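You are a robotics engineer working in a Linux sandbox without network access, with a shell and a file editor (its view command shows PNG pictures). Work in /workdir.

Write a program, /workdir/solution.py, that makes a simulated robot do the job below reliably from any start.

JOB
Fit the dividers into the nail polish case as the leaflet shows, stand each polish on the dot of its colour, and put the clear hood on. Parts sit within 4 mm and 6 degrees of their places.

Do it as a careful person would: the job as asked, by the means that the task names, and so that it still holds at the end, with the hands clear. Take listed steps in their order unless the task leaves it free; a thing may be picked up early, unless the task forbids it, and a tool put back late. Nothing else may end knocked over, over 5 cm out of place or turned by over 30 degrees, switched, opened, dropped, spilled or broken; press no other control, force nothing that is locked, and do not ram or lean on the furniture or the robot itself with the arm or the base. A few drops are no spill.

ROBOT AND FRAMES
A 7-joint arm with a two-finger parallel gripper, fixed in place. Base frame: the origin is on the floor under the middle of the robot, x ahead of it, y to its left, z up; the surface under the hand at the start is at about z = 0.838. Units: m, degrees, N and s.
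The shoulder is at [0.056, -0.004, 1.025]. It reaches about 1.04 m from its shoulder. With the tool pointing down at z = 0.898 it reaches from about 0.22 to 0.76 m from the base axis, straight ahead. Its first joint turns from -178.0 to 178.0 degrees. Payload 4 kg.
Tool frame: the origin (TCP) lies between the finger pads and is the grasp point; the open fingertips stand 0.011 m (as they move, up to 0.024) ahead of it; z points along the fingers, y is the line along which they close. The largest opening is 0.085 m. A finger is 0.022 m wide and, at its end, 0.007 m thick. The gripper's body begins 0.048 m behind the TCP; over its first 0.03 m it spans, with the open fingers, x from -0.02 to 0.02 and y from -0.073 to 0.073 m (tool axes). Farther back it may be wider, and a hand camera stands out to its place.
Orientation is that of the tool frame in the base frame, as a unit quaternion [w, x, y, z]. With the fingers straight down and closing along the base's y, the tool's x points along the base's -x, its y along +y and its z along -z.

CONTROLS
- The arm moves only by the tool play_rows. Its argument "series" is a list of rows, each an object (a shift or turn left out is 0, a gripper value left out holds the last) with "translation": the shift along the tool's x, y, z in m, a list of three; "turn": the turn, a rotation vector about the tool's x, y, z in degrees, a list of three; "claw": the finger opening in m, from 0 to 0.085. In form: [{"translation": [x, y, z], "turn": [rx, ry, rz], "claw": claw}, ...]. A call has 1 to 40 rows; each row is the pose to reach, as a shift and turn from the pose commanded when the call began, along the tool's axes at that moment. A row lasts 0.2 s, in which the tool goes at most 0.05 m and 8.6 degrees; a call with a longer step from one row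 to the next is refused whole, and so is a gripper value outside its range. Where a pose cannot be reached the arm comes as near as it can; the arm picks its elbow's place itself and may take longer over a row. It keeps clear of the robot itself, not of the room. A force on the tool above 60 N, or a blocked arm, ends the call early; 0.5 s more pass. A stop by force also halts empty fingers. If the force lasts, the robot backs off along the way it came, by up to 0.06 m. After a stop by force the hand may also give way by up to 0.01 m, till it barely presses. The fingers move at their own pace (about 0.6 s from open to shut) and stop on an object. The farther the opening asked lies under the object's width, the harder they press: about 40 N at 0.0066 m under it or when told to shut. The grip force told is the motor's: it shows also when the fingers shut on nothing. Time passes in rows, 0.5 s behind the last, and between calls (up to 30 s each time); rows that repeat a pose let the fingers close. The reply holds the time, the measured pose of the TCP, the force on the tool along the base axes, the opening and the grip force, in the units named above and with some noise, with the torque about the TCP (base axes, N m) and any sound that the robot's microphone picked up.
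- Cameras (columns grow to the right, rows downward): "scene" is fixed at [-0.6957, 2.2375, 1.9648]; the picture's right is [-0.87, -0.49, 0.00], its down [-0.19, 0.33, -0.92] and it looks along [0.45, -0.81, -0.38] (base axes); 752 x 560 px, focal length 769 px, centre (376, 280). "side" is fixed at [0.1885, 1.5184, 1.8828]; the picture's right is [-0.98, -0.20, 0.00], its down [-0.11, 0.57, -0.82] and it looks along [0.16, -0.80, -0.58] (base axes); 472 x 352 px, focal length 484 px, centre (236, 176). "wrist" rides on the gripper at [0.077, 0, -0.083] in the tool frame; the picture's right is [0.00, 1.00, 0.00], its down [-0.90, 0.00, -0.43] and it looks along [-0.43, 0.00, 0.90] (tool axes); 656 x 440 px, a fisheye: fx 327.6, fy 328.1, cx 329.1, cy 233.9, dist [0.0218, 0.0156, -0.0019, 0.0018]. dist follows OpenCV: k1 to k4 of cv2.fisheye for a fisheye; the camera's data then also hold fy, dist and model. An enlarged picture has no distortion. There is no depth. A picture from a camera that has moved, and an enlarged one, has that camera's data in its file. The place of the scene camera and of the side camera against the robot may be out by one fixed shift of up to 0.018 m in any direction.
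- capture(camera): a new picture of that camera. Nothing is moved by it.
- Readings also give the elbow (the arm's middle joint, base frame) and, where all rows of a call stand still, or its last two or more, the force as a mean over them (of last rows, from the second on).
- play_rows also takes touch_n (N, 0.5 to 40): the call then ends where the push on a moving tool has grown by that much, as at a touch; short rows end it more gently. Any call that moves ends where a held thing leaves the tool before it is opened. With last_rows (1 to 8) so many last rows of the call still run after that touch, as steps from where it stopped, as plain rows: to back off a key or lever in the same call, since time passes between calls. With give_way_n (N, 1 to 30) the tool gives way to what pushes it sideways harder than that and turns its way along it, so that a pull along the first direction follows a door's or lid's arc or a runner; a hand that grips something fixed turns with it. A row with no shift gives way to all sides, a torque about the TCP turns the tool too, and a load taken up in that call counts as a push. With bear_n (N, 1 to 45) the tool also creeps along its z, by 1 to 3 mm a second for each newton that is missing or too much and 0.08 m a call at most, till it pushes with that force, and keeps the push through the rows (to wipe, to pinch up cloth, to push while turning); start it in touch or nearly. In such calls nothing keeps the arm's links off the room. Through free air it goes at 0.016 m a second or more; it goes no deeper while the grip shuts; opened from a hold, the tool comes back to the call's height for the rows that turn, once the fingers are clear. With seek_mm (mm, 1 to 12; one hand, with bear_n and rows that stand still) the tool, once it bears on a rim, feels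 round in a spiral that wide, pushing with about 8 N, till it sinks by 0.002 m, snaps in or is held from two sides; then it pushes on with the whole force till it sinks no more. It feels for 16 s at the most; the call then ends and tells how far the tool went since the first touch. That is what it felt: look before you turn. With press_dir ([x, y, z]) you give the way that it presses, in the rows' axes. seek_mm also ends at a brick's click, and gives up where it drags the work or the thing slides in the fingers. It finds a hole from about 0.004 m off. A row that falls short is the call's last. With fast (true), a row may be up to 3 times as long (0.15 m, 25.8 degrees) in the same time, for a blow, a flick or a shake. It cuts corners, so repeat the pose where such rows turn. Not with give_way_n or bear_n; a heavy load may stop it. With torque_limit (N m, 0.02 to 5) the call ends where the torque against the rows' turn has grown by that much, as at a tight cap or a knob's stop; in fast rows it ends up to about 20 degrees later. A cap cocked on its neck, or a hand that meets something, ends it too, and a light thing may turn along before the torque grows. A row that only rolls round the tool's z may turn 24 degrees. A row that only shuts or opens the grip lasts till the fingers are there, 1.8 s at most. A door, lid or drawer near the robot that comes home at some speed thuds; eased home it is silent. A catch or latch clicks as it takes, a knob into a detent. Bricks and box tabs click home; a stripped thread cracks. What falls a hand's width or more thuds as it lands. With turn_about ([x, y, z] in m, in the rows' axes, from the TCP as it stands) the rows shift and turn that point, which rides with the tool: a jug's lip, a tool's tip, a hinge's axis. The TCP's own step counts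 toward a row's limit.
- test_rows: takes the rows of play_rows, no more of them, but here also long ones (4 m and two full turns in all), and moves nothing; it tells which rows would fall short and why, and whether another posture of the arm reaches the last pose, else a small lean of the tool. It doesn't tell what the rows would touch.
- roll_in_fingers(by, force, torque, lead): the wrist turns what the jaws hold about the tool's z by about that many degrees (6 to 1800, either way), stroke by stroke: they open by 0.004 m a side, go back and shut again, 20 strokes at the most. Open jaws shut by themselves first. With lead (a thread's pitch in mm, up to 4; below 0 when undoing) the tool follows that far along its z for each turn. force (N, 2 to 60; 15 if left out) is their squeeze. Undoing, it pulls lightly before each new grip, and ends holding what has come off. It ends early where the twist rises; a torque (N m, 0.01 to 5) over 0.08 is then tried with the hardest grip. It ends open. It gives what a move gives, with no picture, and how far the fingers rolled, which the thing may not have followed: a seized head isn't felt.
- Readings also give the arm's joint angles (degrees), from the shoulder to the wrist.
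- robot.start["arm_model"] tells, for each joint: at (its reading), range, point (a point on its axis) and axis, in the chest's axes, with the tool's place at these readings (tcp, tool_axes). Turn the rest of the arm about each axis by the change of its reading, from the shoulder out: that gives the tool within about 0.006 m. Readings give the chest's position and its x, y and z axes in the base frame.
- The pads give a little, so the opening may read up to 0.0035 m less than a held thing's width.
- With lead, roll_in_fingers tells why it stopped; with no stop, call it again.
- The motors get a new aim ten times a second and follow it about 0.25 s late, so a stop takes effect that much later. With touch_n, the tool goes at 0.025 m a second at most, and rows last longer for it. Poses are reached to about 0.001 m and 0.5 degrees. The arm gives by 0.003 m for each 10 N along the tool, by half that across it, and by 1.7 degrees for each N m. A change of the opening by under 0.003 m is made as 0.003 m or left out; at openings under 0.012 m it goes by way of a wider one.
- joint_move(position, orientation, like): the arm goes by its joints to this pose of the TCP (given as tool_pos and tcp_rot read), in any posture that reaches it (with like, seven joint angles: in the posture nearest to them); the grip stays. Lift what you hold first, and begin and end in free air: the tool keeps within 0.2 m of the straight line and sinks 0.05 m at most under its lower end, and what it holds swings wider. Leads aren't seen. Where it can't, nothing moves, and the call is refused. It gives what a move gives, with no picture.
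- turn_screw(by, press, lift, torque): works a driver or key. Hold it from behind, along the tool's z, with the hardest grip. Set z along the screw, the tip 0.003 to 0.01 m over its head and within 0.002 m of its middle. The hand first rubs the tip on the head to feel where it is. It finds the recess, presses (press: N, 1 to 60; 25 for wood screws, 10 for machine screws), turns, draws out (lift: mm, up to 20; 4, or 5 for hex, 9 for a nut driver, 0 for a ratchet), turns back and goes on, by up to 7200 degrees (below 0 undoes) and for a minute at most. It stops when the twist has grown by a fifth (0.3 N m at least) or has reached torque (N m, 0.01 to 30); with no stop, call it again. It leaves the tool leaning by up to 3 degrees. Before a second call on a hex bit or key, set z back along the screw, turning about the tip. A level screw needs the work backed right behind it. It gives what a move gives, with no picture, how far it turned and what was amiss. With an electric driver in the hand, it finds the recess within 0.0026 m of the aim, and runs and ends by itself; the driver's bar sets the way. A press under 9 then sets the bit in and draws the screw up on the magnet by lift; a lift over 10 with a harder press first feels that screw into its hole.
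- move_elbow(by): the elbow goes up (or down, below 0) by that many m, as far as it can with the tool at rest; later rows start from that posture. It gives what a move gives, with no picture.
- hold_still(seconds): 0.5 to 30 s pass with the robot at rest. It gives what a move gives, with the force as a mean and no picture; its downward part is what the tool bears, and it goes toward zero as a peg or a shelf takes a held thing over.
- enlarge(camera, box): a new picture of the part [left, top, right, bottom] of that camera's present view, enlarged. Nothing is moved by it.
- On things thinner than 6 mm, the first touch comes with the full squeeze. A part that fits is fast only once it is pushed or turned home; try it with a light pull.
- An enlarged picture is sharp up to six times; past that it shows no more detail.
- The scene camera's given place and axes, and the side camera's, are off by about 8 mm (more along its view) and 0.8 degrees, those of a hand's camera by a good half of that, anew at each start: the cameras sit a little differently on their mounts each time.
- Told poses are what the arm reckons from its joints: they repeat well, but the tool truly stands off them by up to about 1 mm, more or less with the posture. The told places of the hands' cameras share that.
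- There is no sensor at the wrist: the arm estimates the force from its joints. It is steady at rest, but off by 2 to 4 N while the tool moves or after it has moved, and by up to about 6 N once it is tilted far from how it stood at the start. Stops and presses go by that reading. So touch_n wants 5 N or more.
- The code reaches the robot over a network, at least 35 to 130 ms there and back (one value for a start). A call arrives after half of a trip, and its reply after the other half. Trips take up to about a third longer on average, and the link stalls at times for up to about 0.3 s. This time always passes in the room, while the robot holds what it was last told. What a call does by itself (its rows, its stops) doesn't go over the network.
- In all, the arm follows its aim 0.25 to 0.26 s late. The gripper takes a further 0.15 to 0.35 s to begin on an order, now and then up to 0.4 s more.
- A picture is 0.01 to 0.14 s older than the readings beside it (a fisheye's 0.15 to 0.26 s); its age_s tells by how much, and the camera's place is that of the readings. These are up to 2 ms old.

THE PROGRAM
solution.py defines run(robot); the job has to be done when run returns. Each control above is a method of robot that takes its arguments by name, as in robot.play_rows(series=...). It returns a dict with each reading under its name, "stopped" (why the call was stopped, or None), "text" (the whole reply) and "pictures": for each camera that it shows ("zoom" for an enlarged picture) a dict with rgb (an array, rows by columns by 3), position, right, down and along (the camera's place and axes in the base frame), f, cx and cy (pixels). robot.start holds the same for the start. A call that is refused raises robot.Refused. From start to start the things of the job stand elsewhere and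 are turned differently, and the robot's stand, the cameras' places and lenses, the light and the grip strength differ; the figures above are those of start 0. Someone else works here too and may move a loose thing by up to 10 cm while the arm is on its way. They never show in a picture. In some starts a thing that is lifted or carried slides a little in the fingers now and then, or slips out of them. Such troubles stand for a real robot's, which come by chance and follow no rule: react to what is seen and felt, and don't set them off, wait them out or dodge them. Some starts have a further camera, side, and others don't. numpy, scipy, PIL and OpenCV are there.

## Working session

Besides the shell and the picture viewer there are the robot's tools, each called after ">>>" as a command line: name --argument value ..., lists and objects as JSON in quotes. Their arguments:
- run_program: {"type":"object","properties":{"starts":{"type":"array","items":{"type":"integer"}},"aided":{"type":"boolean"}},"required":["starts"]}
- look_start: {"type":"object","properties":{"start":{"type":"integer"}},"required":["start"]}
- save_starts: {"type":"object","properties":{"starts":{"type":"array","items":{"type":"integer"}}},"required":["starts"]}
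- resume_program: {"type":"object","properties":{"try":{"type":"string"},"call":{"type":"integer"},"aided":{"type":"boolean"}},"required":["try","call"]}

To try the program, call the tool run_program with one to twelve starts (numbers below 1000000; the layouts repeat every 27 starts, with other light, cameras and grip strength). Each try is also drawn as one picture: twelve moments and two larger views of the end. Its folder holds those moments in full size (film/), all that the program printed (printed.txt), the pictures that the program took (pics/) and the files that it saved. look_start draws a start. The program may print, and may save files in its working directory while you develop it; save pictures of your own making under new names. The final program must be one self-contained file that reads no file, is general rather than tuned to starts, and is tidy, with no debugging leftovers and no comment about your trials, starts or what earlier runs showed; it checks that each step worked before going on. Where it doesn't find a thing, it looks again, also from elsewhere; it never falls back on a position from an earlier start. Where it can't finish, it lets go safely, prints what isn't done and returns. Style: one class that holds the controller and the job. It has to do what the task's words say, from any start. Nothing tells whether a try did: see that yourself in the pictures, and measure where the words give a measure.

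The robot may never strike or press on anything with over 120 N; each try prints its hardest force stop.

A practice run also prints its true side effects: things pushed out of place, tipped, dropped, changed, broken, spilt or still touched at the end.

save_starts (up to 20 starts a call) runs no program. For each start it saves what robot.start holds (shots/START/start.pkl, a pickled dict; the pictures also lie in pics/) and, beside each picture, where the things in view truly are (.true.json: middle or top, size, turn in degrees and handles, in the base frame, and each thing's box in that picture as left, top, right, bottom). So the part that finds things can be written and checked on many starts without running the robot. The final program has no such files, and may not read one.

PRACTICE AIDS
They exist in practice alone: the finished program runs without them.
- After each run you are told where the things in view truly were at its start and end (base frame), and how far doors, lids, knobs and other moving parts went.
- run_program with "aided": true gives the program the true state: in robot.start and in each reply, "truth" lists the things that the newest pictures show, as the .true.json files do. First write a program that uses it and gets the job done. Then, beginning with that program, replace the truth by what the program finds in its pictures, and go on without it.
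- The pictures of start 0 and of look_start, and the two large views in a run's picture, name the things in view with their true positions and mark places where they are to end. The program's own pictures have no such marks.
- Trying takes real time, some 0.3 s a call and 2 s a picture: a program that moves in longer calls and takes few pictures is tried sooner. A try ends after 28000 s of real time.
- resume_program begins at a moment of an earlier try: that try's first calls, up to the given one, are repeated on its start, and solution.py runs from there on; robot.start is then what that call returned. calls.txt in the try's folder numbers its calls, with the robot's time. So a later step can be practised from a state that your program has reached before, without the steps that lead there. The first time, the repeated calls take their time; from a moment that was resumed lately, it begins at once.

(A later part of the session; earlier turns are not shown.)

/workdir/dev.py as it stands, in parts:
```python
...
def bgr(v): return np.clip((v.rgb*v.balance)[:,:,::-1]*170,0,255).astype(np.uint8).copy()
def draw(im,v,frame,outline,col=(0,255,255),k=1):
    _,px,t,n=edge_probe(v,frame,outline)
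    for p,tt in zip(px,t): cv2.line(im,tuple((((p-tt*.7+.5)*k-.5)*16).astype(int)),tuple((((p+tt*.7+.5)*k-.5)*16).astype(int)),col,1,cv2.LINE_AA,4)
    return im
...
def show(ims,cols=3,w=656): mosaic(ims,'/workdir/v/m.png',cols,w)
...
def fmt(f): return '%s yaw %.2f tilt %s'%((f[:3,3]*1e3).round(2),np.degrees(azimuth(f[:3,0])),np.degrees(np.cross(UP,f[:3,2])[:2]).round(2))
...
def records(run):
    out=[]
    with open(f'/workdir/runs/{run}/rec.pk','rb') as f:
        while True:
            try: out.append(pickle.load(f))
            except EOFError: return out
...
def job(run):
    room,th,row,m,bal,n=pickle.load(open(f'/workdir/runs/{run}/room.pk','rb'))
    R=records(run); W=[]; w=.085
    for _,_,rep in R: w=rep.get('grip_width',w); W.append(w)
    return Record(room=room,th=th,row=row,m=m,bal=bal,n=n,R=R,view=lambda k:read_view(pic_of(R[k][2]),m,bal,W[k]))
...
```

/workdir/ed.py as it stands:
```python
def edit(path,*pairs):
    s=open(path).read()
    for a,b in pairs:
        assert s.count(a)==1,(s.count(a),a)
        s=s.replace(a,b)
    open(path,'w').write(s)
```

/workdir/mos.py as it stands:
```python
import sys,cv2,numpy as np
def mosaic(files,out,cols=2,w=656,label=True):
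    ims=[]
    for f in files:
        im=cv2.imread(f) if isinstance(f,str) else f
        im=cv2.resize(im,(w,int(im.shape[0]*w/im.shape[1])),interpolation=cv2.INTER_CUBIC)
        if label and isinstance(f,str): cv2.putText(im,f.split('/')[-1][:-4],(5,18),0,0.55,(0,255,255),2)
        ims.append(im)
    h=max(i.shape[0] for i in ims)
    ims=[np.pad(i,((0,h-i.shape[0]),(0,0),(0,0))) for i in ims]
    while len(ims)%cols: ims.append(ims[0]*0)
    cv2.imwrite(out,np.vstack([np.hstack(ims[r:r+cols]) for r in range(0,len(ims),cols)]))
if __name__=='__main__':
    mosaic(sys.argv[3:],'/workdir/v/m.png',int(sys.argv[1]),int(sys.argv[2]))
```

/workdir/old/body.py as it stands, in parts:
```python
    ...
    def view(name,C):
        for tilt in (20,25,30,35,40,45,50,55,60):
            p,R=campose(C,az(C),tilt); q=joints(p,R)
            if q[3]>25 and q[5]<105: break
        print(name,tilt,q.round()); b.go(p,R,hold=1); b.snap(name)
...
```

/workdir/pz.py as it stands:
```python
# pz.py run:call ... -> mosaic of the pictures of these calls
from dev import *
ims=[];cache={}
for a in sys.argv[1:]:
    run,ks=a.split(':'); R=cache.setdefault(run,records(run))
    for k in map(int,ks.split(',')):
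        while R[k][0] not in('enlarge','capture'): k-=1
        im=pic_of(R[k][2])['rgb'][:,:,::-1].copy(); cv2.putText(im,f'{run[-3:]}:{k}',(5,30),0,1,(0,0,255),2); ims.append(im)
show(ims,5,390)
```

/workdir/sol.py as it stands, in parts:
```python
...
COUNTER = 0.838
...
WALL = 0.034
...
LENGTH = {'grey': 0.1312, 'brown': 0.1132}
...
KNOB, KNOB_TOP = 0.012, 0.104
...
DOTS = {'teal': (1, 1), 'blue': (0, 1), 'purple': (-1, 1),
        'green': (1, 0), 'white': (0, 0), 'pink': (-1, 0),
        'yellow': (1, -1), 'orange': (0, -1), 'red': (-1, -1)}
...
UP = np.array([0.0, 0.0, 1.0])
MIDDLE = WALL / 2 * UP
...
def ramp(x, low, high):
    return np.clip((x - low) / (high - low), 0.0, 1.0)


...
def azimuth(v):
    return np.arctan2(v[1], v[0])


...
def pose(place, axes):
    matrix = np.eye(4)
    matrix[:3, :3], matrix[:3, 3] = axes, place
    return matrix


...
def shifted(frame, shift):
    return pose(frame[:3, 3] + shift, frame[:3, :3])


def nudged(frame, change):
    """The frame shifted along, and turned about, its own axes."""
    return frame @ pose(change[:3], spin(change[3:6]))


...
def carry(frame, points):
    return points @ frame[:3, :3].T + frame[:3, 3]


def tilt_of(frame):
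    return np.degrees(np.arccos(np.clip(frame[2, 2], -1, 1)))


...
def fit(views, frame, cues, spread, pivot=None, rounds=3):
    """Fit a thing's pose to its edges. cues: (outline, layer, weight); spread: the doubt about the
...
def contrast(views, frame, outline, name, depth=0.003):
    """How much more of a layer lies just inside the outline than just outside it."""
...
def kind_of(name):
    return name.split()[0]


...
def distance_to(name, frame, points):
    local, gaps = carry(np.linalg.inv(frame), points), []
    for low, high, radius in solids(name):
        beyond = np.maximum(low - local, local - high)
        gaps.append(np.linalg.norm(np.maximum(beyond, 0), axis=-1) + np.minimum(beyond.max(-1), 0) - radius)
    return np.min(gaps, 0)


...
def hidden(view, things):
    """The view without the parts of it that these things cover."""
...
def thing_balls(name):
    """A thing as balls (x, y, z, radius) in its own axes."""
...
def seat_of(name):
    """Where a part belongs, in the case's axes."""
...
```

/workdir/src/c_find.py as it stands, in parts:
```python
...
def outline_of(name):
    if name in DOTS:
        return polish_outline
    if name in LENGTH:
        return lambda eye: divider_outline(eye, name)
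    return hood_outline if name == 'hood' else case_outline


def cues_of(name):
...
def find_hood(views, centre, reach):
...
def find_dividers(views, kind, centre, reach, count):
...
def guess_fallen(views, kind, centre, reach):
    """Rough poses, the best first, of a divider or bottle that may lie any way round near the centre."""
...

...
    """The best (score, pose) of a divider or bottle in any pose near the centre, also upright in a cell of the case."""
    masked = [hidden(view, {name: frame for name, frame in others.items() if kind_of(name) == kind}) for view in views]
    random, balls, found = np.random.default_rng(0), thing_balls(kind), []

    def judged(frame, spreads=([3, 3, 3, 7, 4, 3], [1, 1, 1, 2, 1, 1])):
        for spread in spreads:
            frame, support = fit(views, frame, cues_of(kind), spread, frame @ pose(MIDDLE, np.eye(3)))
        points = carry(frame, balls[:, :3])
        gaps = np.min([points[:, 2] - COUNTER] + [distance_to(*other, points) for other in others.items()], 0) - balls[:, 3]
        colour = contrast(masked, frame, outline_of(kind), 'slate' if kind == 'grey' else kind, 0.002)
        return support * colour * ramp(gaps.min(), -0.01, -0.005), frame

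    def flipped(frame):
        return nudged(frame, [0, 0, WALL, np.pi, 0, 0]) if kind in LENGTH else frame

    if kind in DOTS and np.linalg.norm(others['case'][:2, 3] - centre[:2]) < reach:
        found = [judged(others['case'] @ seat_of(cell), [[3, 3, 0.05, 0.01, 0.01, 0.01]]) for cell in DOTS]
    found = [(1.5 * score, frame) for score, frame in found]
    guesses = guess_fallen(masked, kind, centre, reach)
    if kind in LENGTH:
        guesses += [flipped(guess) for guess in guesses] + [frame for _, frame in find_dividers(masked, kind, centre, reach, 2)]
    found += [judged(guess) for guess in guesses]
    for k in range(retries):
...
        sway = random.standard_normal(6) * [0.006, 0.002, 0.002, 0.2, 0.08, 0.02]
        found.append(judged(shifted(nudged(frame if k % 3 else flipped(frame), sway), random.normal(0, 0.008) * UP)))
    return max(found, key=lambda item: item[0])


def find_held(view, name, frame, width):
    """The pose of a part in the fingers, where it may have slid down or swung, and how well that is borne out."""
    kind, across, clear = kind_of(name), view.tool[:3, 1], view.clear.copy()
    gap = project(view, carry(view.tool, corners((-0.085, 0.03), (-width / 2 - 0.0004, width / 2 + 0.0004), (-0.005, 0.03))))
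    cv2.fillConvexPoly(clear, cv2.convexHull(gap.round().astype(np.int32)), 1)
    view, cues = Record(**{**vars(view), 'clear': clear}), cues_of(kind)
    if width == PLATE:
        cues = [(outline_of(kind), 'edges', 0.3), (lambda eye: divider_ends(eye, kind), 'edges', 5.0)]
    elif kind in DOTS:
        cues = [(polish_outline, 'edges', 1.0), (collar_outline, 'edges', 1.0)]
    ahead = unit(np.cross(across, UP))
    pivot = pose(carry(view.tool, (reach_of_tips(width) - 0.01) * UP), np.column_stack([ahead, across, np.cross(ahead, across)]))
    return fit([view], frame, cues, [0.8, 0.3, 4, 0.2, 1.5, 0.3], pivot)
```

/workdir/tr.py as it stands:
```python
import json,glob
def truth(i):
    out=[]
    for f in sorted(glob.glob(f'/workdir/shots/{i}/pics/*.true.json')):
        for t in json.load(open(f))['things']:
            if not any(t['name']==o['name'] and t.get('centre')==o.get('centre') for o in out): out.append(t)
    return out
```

```bash
cd /workdir && export OMP_NUM_THREADS=1 && python3 pz.py 025_start149:201,208,216,260 025_start156:545,547,549,590,665 025_start146:521,560 025_start147:599,643; grep -h INSPECT runs/025_start1{45,56,57}/log.txt | cut -c1-200; grep -E '^\[(71[2-9]|72[0-3])\]' runs/025_start146/log.txt | grep -v route | cut -c1-250 | head -12; python3 - <<'EOF'
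from dev import *
R=records('025_start149')
for k in (201,208,216): print(k,[t for t in R[k][2].get('truth',[]) if 'teal' in t['name']])
EOF
```

```text
[495] INSPECT {'name': 'clear hood', 'centre': [0.47, 0.108, 0.894], 'size': [0.151, 0.133, 0.104], 'yaw': -75.0, 'tilt': 4, 'foot_top_z': [0.838, 0.95]}
[542] INSPECT {'name': 'clear hood', 'centre': [0.448, 0.325, 0.924], 'size': [0.151, 0.133, 0.104], 'yaw': -40.0, 'tilt': 17, 'foot_top_z': [0.846, 1.003]}
[519] INSPECT {'name': 'clear hood', 'centre': [0.461, -0.294, 0.903], 'size': [0.151, 0.133, 0.104], 'yaw': -93.0, 'tilt': 10, 'foot_top_z': [0.838, 0.967]}
[712]   inspected 0.0497 [  8.2 723.  842.2] yaw -0.2 tilt [-6.1  2.4]
[712] candidate white 0.0849 [ 45.4 326.  859. ] yaw -132.7 tilt [38.8 42.1]
[713]    play 14 [  72.7  423.8 1165.7] err [-0.1 -0.8  0.2] 0.2 F [0.1, 3.7, 2.9] w 0.0853 0.0 q [ 17  10 -83  86  14  73 -11]  
[714]    refused
[714]    straighten [ 17.  10. -83.  86.  14.  73. -11.]
[716]    play 11 [ 208.6  273.5 1165.7] err [-0.8 -0.1 -0.9] 0.1 F [0.0, 3.1, 2.0] w 0.0853 0.1 q [ -41   26 -135  100   29   82  -33]  
[717]    straighten [ 59. -15.  -2. 100.  -1.  74.   1.]
[719]    play 8 [ 141.7  347.2 1165.7] err [-0.  -0.5 -0.9] 0.3 F [1.0, 0.6, 1.5] w 0.0853 0.2 q [ 65  -9 -10  96  -2  73   3]  
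[720]   inspected 0.0363 [ 36.6 303.8 858.7] yaw 32.3 tilt [-48.4 -30.6]
[720] candidate white 0.0823 [-51.3 787.8 856.6] yaw 51.0 tilt [-36.1 -44.5]
[721]    play 14 [ -84.6  642.  1165.7] err [ 177.6 -211.8   -0.2] 17.0 F [0.0, -0.3, 1.9] w 0.0853 0.0 q [176  -3  89  88   4  72  -2]  
[721] rise_over the arm fell short
201 [{'name': 'teal nail polish', 'centre': [0.486, 0.095, 0.853], 'size': [0.03, 0.03, 0.072], 'yaw': -170.0, 'tilt': 91, 'foot_top_z': [0.833, 0.873]}]
208 [{'name': 'teal nail polish', 'centre': [0.421, 0.132, 0.932], 'size': [0.03, 0.03, 0.072], 'yaw': -164.0, 'tilt': 91, 'foot_top_z': [0.911, 0.953]}]
216 [{'name': 'teal nail polish', 'centre': [0.486, 0.098, 0.929], 'size': [0.03, 0.03, 0.072], 'yaw': -171.0, 'tilt': 92, 'foot_top_z': [0.908, 0.951]}]
```

View /workdir/v/m.png

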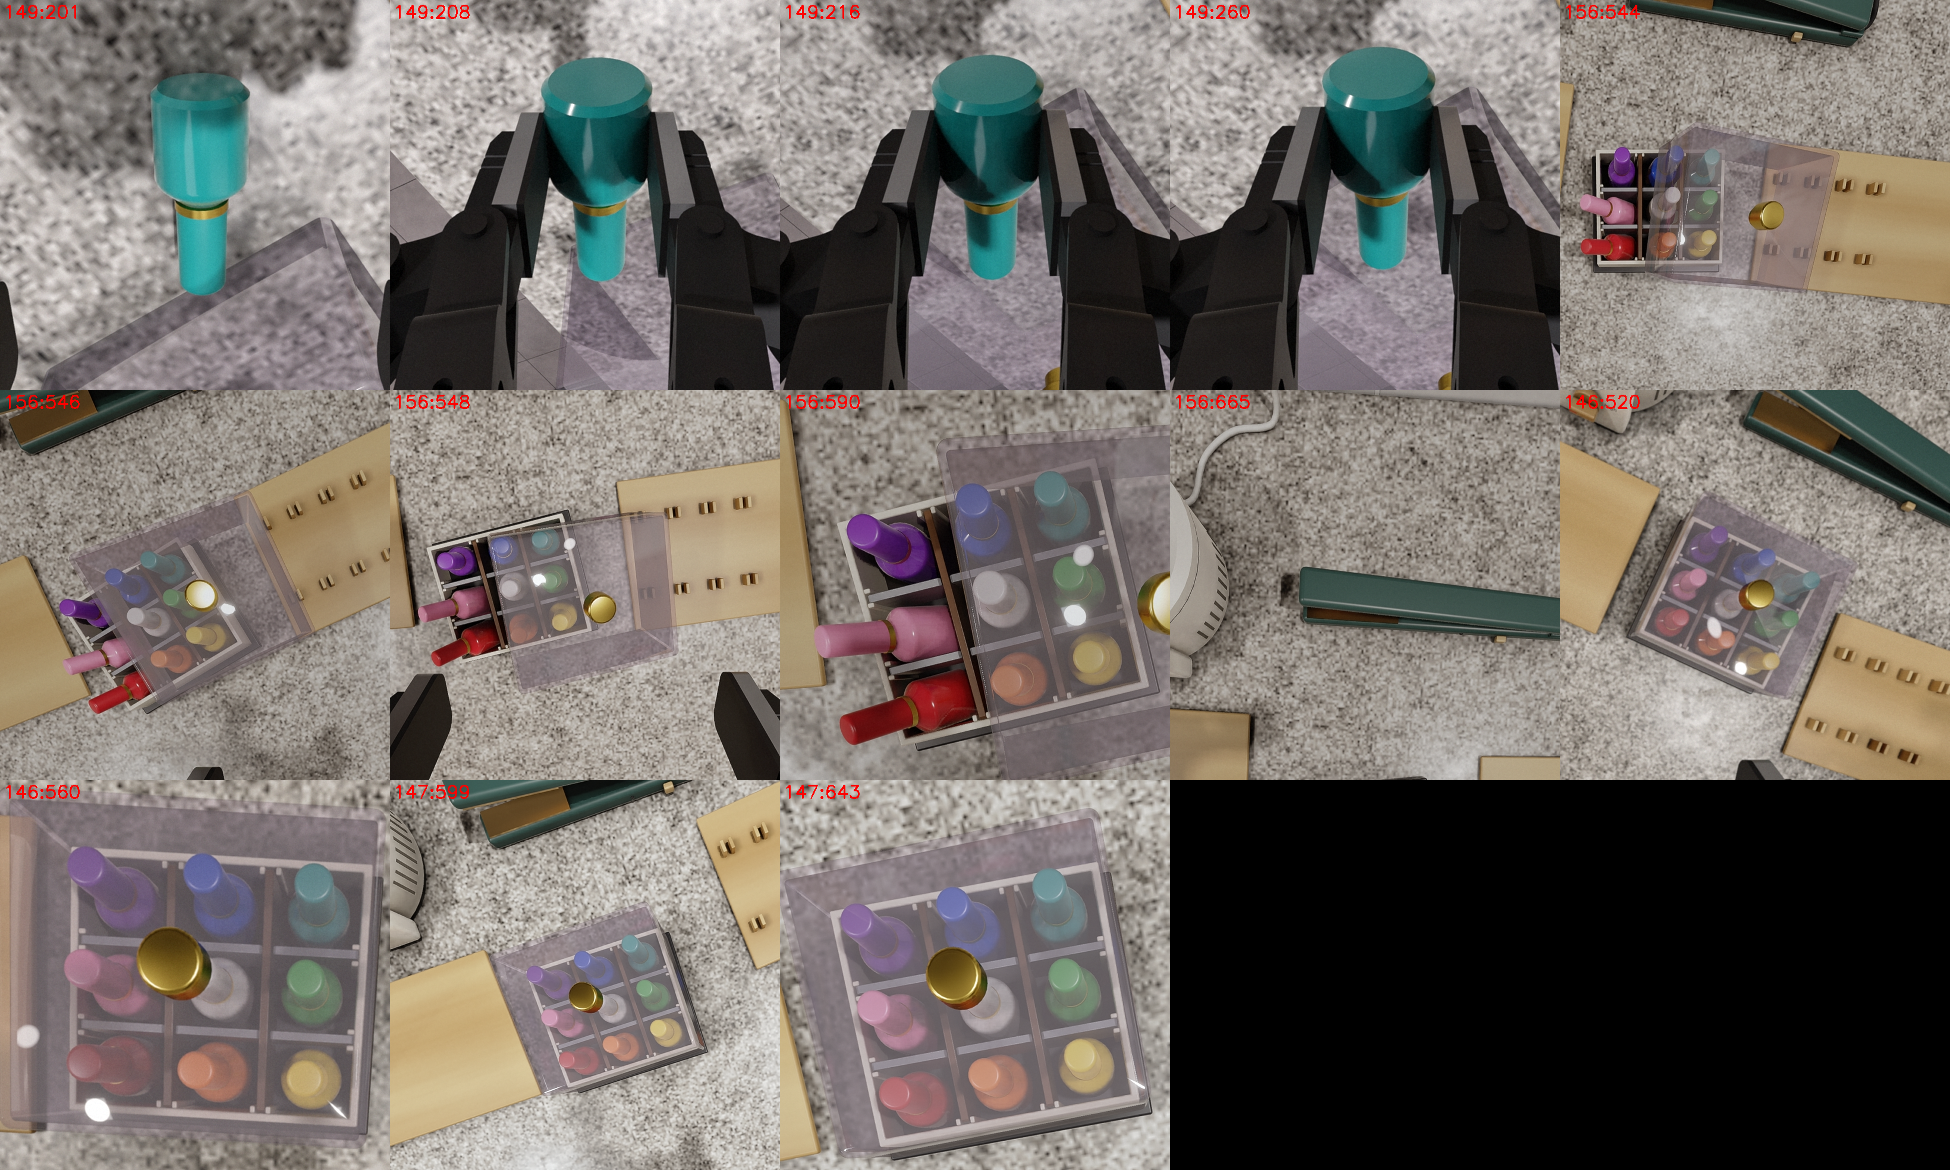

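```bash
cd /workdir && export OMP_NUM_THREADS=1 && grep -E '^\[20[1-7]\]' runs/025_start149/log.txt | cut -c1-170; python3 - <<'EOF'
from ed import edit
s=open('src/c_find.py').read()
old=s[s.index("def find_fallen("):s.index("def find_held(")]
new='''def improved(found, judged, shaken, retries):
    """The best (score, pose) after more fits that start from the best poses so far, shaken at random."""
    random = np.random.default_rng(0)
    for _ in range(retries):
        _, frame = sorted(found, key=lambda item: -item[0])[random.integers(min(len(found), 3))]
        found.append(judged(shaken(frame, random.standard_normal(8))))
    return max(found, key=lambda item: item[0])


def find_fallen(views, kind, centre, reach, others, retries=40):
    """The best (score, pose) of a divider or bottle in any pose near the centre, also upright in a cell of the case.
    It has to rest on the counter, a board, the rack or one of the other things."""
    masked = [hidden(view, {name: frame for name, frame in others.items() if kind_of(name) == kind}) for view in views]
    balls, widest_gap, found = thing_balls(kind), 0.025 if kind in LENGTH else 0.013, []

    def judged(frame, spreads=([3, 3, 3, 7, 4, 3], [1, 1, 1, 2, 1, 1])):
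        for spread in spreads:
            frame, support = fit(views, frame, cues_of(kind), spread, frame @ pose(MIDDLE, np.eye(3)))
        points = carry(frame, balls[:, :3])
        gap = (np.min([points[:, 2] - COUNTER] + [distance_to(*other, points) for other in others.items()], 0) - balls[:, 3]).min()
        colour = contrast(masked, frame, outline_of(kind), 'slate' if kind == 'grey' else kind, 0.002)
        return support * colour * ramp(gap, -0.01, -0.005) * ramp(gap, widest_gap + 0.005, widest_gap), frame

    def flipped(frame):
        return nudged(frame, [0, 0, WALL, np.pi, 0, 0]) if kind in LENGTH else frame

    def shaken(frame, by):
        frame = flipped(frame) if by[7] > 0.4 else frame
        return shifted(nudged(frame, by[:6] * [0.006, 0.002, 0.002, 0.2, 0.08, 0.02]), 0.008 * by[6] * UP)

    guesses = guess_fallen(masked, kind, centre, reach)
    if kind in LENGTH:
        guesses += [flipped(guess) for guess in guesses] + [frame for _, frame in find_dividers(masked, kind, centre, reach, 2)]
    elif np.linalg.norm(others['case'][:2, 3] - centre[:2]) < reach:
        found = [judged(others['case'] @ seat_of(cell), [[3, 3, 0.05, 0.01, 0.01, 0.01]]) for cell in DOTS]
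    return improved([(1.5 * score, frame) for score, frame in found] + [judged(guess) for guess in guesses], judged, shaken, retries)


def find_leaning_hood(views, guess):
    """The best (score, pose) of the hood near a guess, also where it leans on something."""
    knob = pose(KNOB_TOP * UP, np.eye(3))

    def judged(frame):
        for spread in ([5, 5, 6, 4, 4, 4], [1.5, 1.5, 2, 1, 1, 1]):
            frame, support = fit(views, frame, cues_of('hood'), spread, frame @ knob)
        return support * ramp(contrast(views, frame, knob_outline, 'brass', 0.002), -0.3, 0.3), frame

    def shaken(frame, by):
        return nudged(frame @ knob, by[:6] * [0.008, 0.008, 0.015, 0.15, 0.15, 0.1]) @ np.linalg.inv(knob)

    return improved([judged(nudged(guess, [0, 0, lift, 0, 0, turn])) for lift in (0.0, 0.03) for turn in (0.0, np.pi / 2)], judged, shaken, 60)


'''
open('src/c_find.py','w').write(s.replace(old,new))
EOF
cat > t57.py <<'EOF'
from dev import *
ims=[]
for s in (156,157,145,146,147):
    run=f'025_start{s}'; J=job(run); l=[l for l in open(f'runs/{run}/log.txt') if 'INSPECT' in l][0]
    n=int(l[1:].split(']')[0]); T=eval(l.split('INSPECT ')[1]); c=np.array(T['centre'])
    Z=[J.view(k) for k in range(n+1,n+12) if J.R[k][0]=='enlarge'][:3]
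    V=[J.view(k) for k in range(n+1,n+40) if J.R[k][0]=='capture'][:14]
    sc0,g=find_hood(V,J.row[:3,3],.55)[0]; t=time.time()
    sc,f=find_leaning_hood(Z,g)
    print(s,'%.2f'%sc0,'%.2f'%sc,((carry(f,.052*UP)-c)*1e3).round(1),'tilt %.1f/%d'%(tilt_of(f),T['tilt']),'yaw %.0f/%d'%(np.degrees(azimuth(f[:3,0])),T['yaw']),'t %.0f'%(time.time()-t),flush=True)
    ims.append(draw(draw(bgr(Z[0]),Z[0],f,hood_outline),Z[0],f,knob_outline))
show(ims,5,390)
EOF
cat > t58.py <<'EOF'
from dev import *
for s,n in ((146,623),(147,849),(147,982),(156,665)):
    run=f'025_start{s}'; J=job(run); l=[l for l in open(f'runs/{run}/log.txt') if l.startswith(f'[{n}] near')][0]
    spot=np.array(l.split('[')[2].split(']')[0].split(),float)
    Z=[J.view(k) for k in range(n-5,n+1) if J.R[k][0]=='enlarge']
    sc,f=find_fallen(Z,'teal',spot,.09,{'case':J.th['case']}); print(s,n,'%.2f'%sc,fmt(f),flush=True)
EOF
python3 t57.py & python3 t58.py; wait
```

```text
[201] again teal 0.747 0.7727 d[-0.2 -0.  -0.6] r[0.  0.2 0. ] [480.5 130.7 852.7] yaw -169.9 tilt [56.4 10. ]
[202]    play 3 [483.3 114.9 937.9] err [-0.1  0.6  0.8] 0.3 F [-1.4, -1.4, 0.2] w 0.0439 0.1 q [18 24  4 97 -2 59 87]  
[203]    play 15 [483.3 114.9 865.9] err [0.4 0.2 0.2] 0.3 F [-1.9, -1.4, -0.7] w 0.0439 0.0 q [ 17  30   3 103  -2  47  87]  
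[204]    play 3 [483.4 115.  866. ] err [0.3 0.1 0.1] 0.2 F [-2.0, -1.3, -0.8] w 0.0297 37.2 q [ 17  30   3 103  -2  47  87]  
[205]    play 6 [483.5 115.  886. ] err [-0.1 -0.1  0.2] 0.1 F [0.3, -1.6, -0.7] w 0.0297 38.0 q [ 17  28   3 102  -2  50  87]  
[206]    play 6 [483.3 114.9 955.9] err [ 0.6 -0.2  0.7] 0.3 F [-1.9, -1.0, -2.0] w 0.0297 37.9 q [17 22  2 96 -1 62 86]  
[206]   route 1.0 6
[207]    play 7 [415.6 148.1 956.1] err [ 0.4  0.  -0.1] 0.4 F [-0.2, -0.7, -1.6] w 0.0297 38.1 q [ 21  16  -1 105   0  59  84]  
146 623 0.17 [496.33 645.58 884.5 ] yaw -173.99 tilt [32.56 39.36]
156 0.20 0.71 [-1.1 -0.2  0.4] tilt 16.3/17 yaw 140/-40 t 24
147 849 0.00 [ 741.13 -101.48  907.53] yaw 157.78 tilt [-55.14  -2.  ]
147 982 0.00 [747.03 -49.88 898.41] yaw 136.96 tilt [-43.55  -9.71]
156 665 0.11 [530.26 612.9  879.94] yaw -124.60 tilt [37.   39.29]
157 0.36 0.73 [0.2 0.  0.4] tilt 9.2/10 yaw 87/-93 t 26
145 0.59 0.79 [0.4 0.6 0.4] tilt 3.3/4 yaw 105/-75 t 32
146 0.55 0.64 [0.5 0.5 0.1] tilt 0.1/0 yaw 135/-45 t 25
147 0.37 0.68 [ 1.  -0.4  0.4] tilt 0.3/0 yaw 90/-90 t 35
```

```bash
cd /workdir && ls && wc -l src/*.py
```

```text
all.txt
dev.py
drop.py
ed.py
ev.py
fin.py
good_014.py
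lg.sh
ls.sh
mk.py
mos.py
mv.py
old
pics
pz.py
rec.py
replay.py
runs
shots
sl.py
sol.py
solution.py
src
src_ctx4_before
src_old1
st.py
start0
t10.py
t11.py
t12.py
t20.py
t21.py
t22.py
t23.py
t24.py
t25.py
t26.py
t30.py
t31.py
t32.py
t33.py
t34.py
t35.py
t36.py
t37.py
t40.py
t41.py
t42.py
t43.py
t44.py
t45.py
t46.py
t47.py
t48.py
t49.py
t50.py
t51.py
t52.py
t53.py
t54.py
t55.py
t56.py
t57.py
t58.py
t6.py
t7.py
t8.py
t9.py
tr.py
v
x1.py
x1b.py
x2.py
x3.py
x4.py
  284 src/a_head.py
  255 src/b_fit.py
  275 src/c_find.py
  208 src/d_room.py
   63 src/e_arm.py
  213 src/e_plan.py
  592 src/f_robot.py
 1890 total
```

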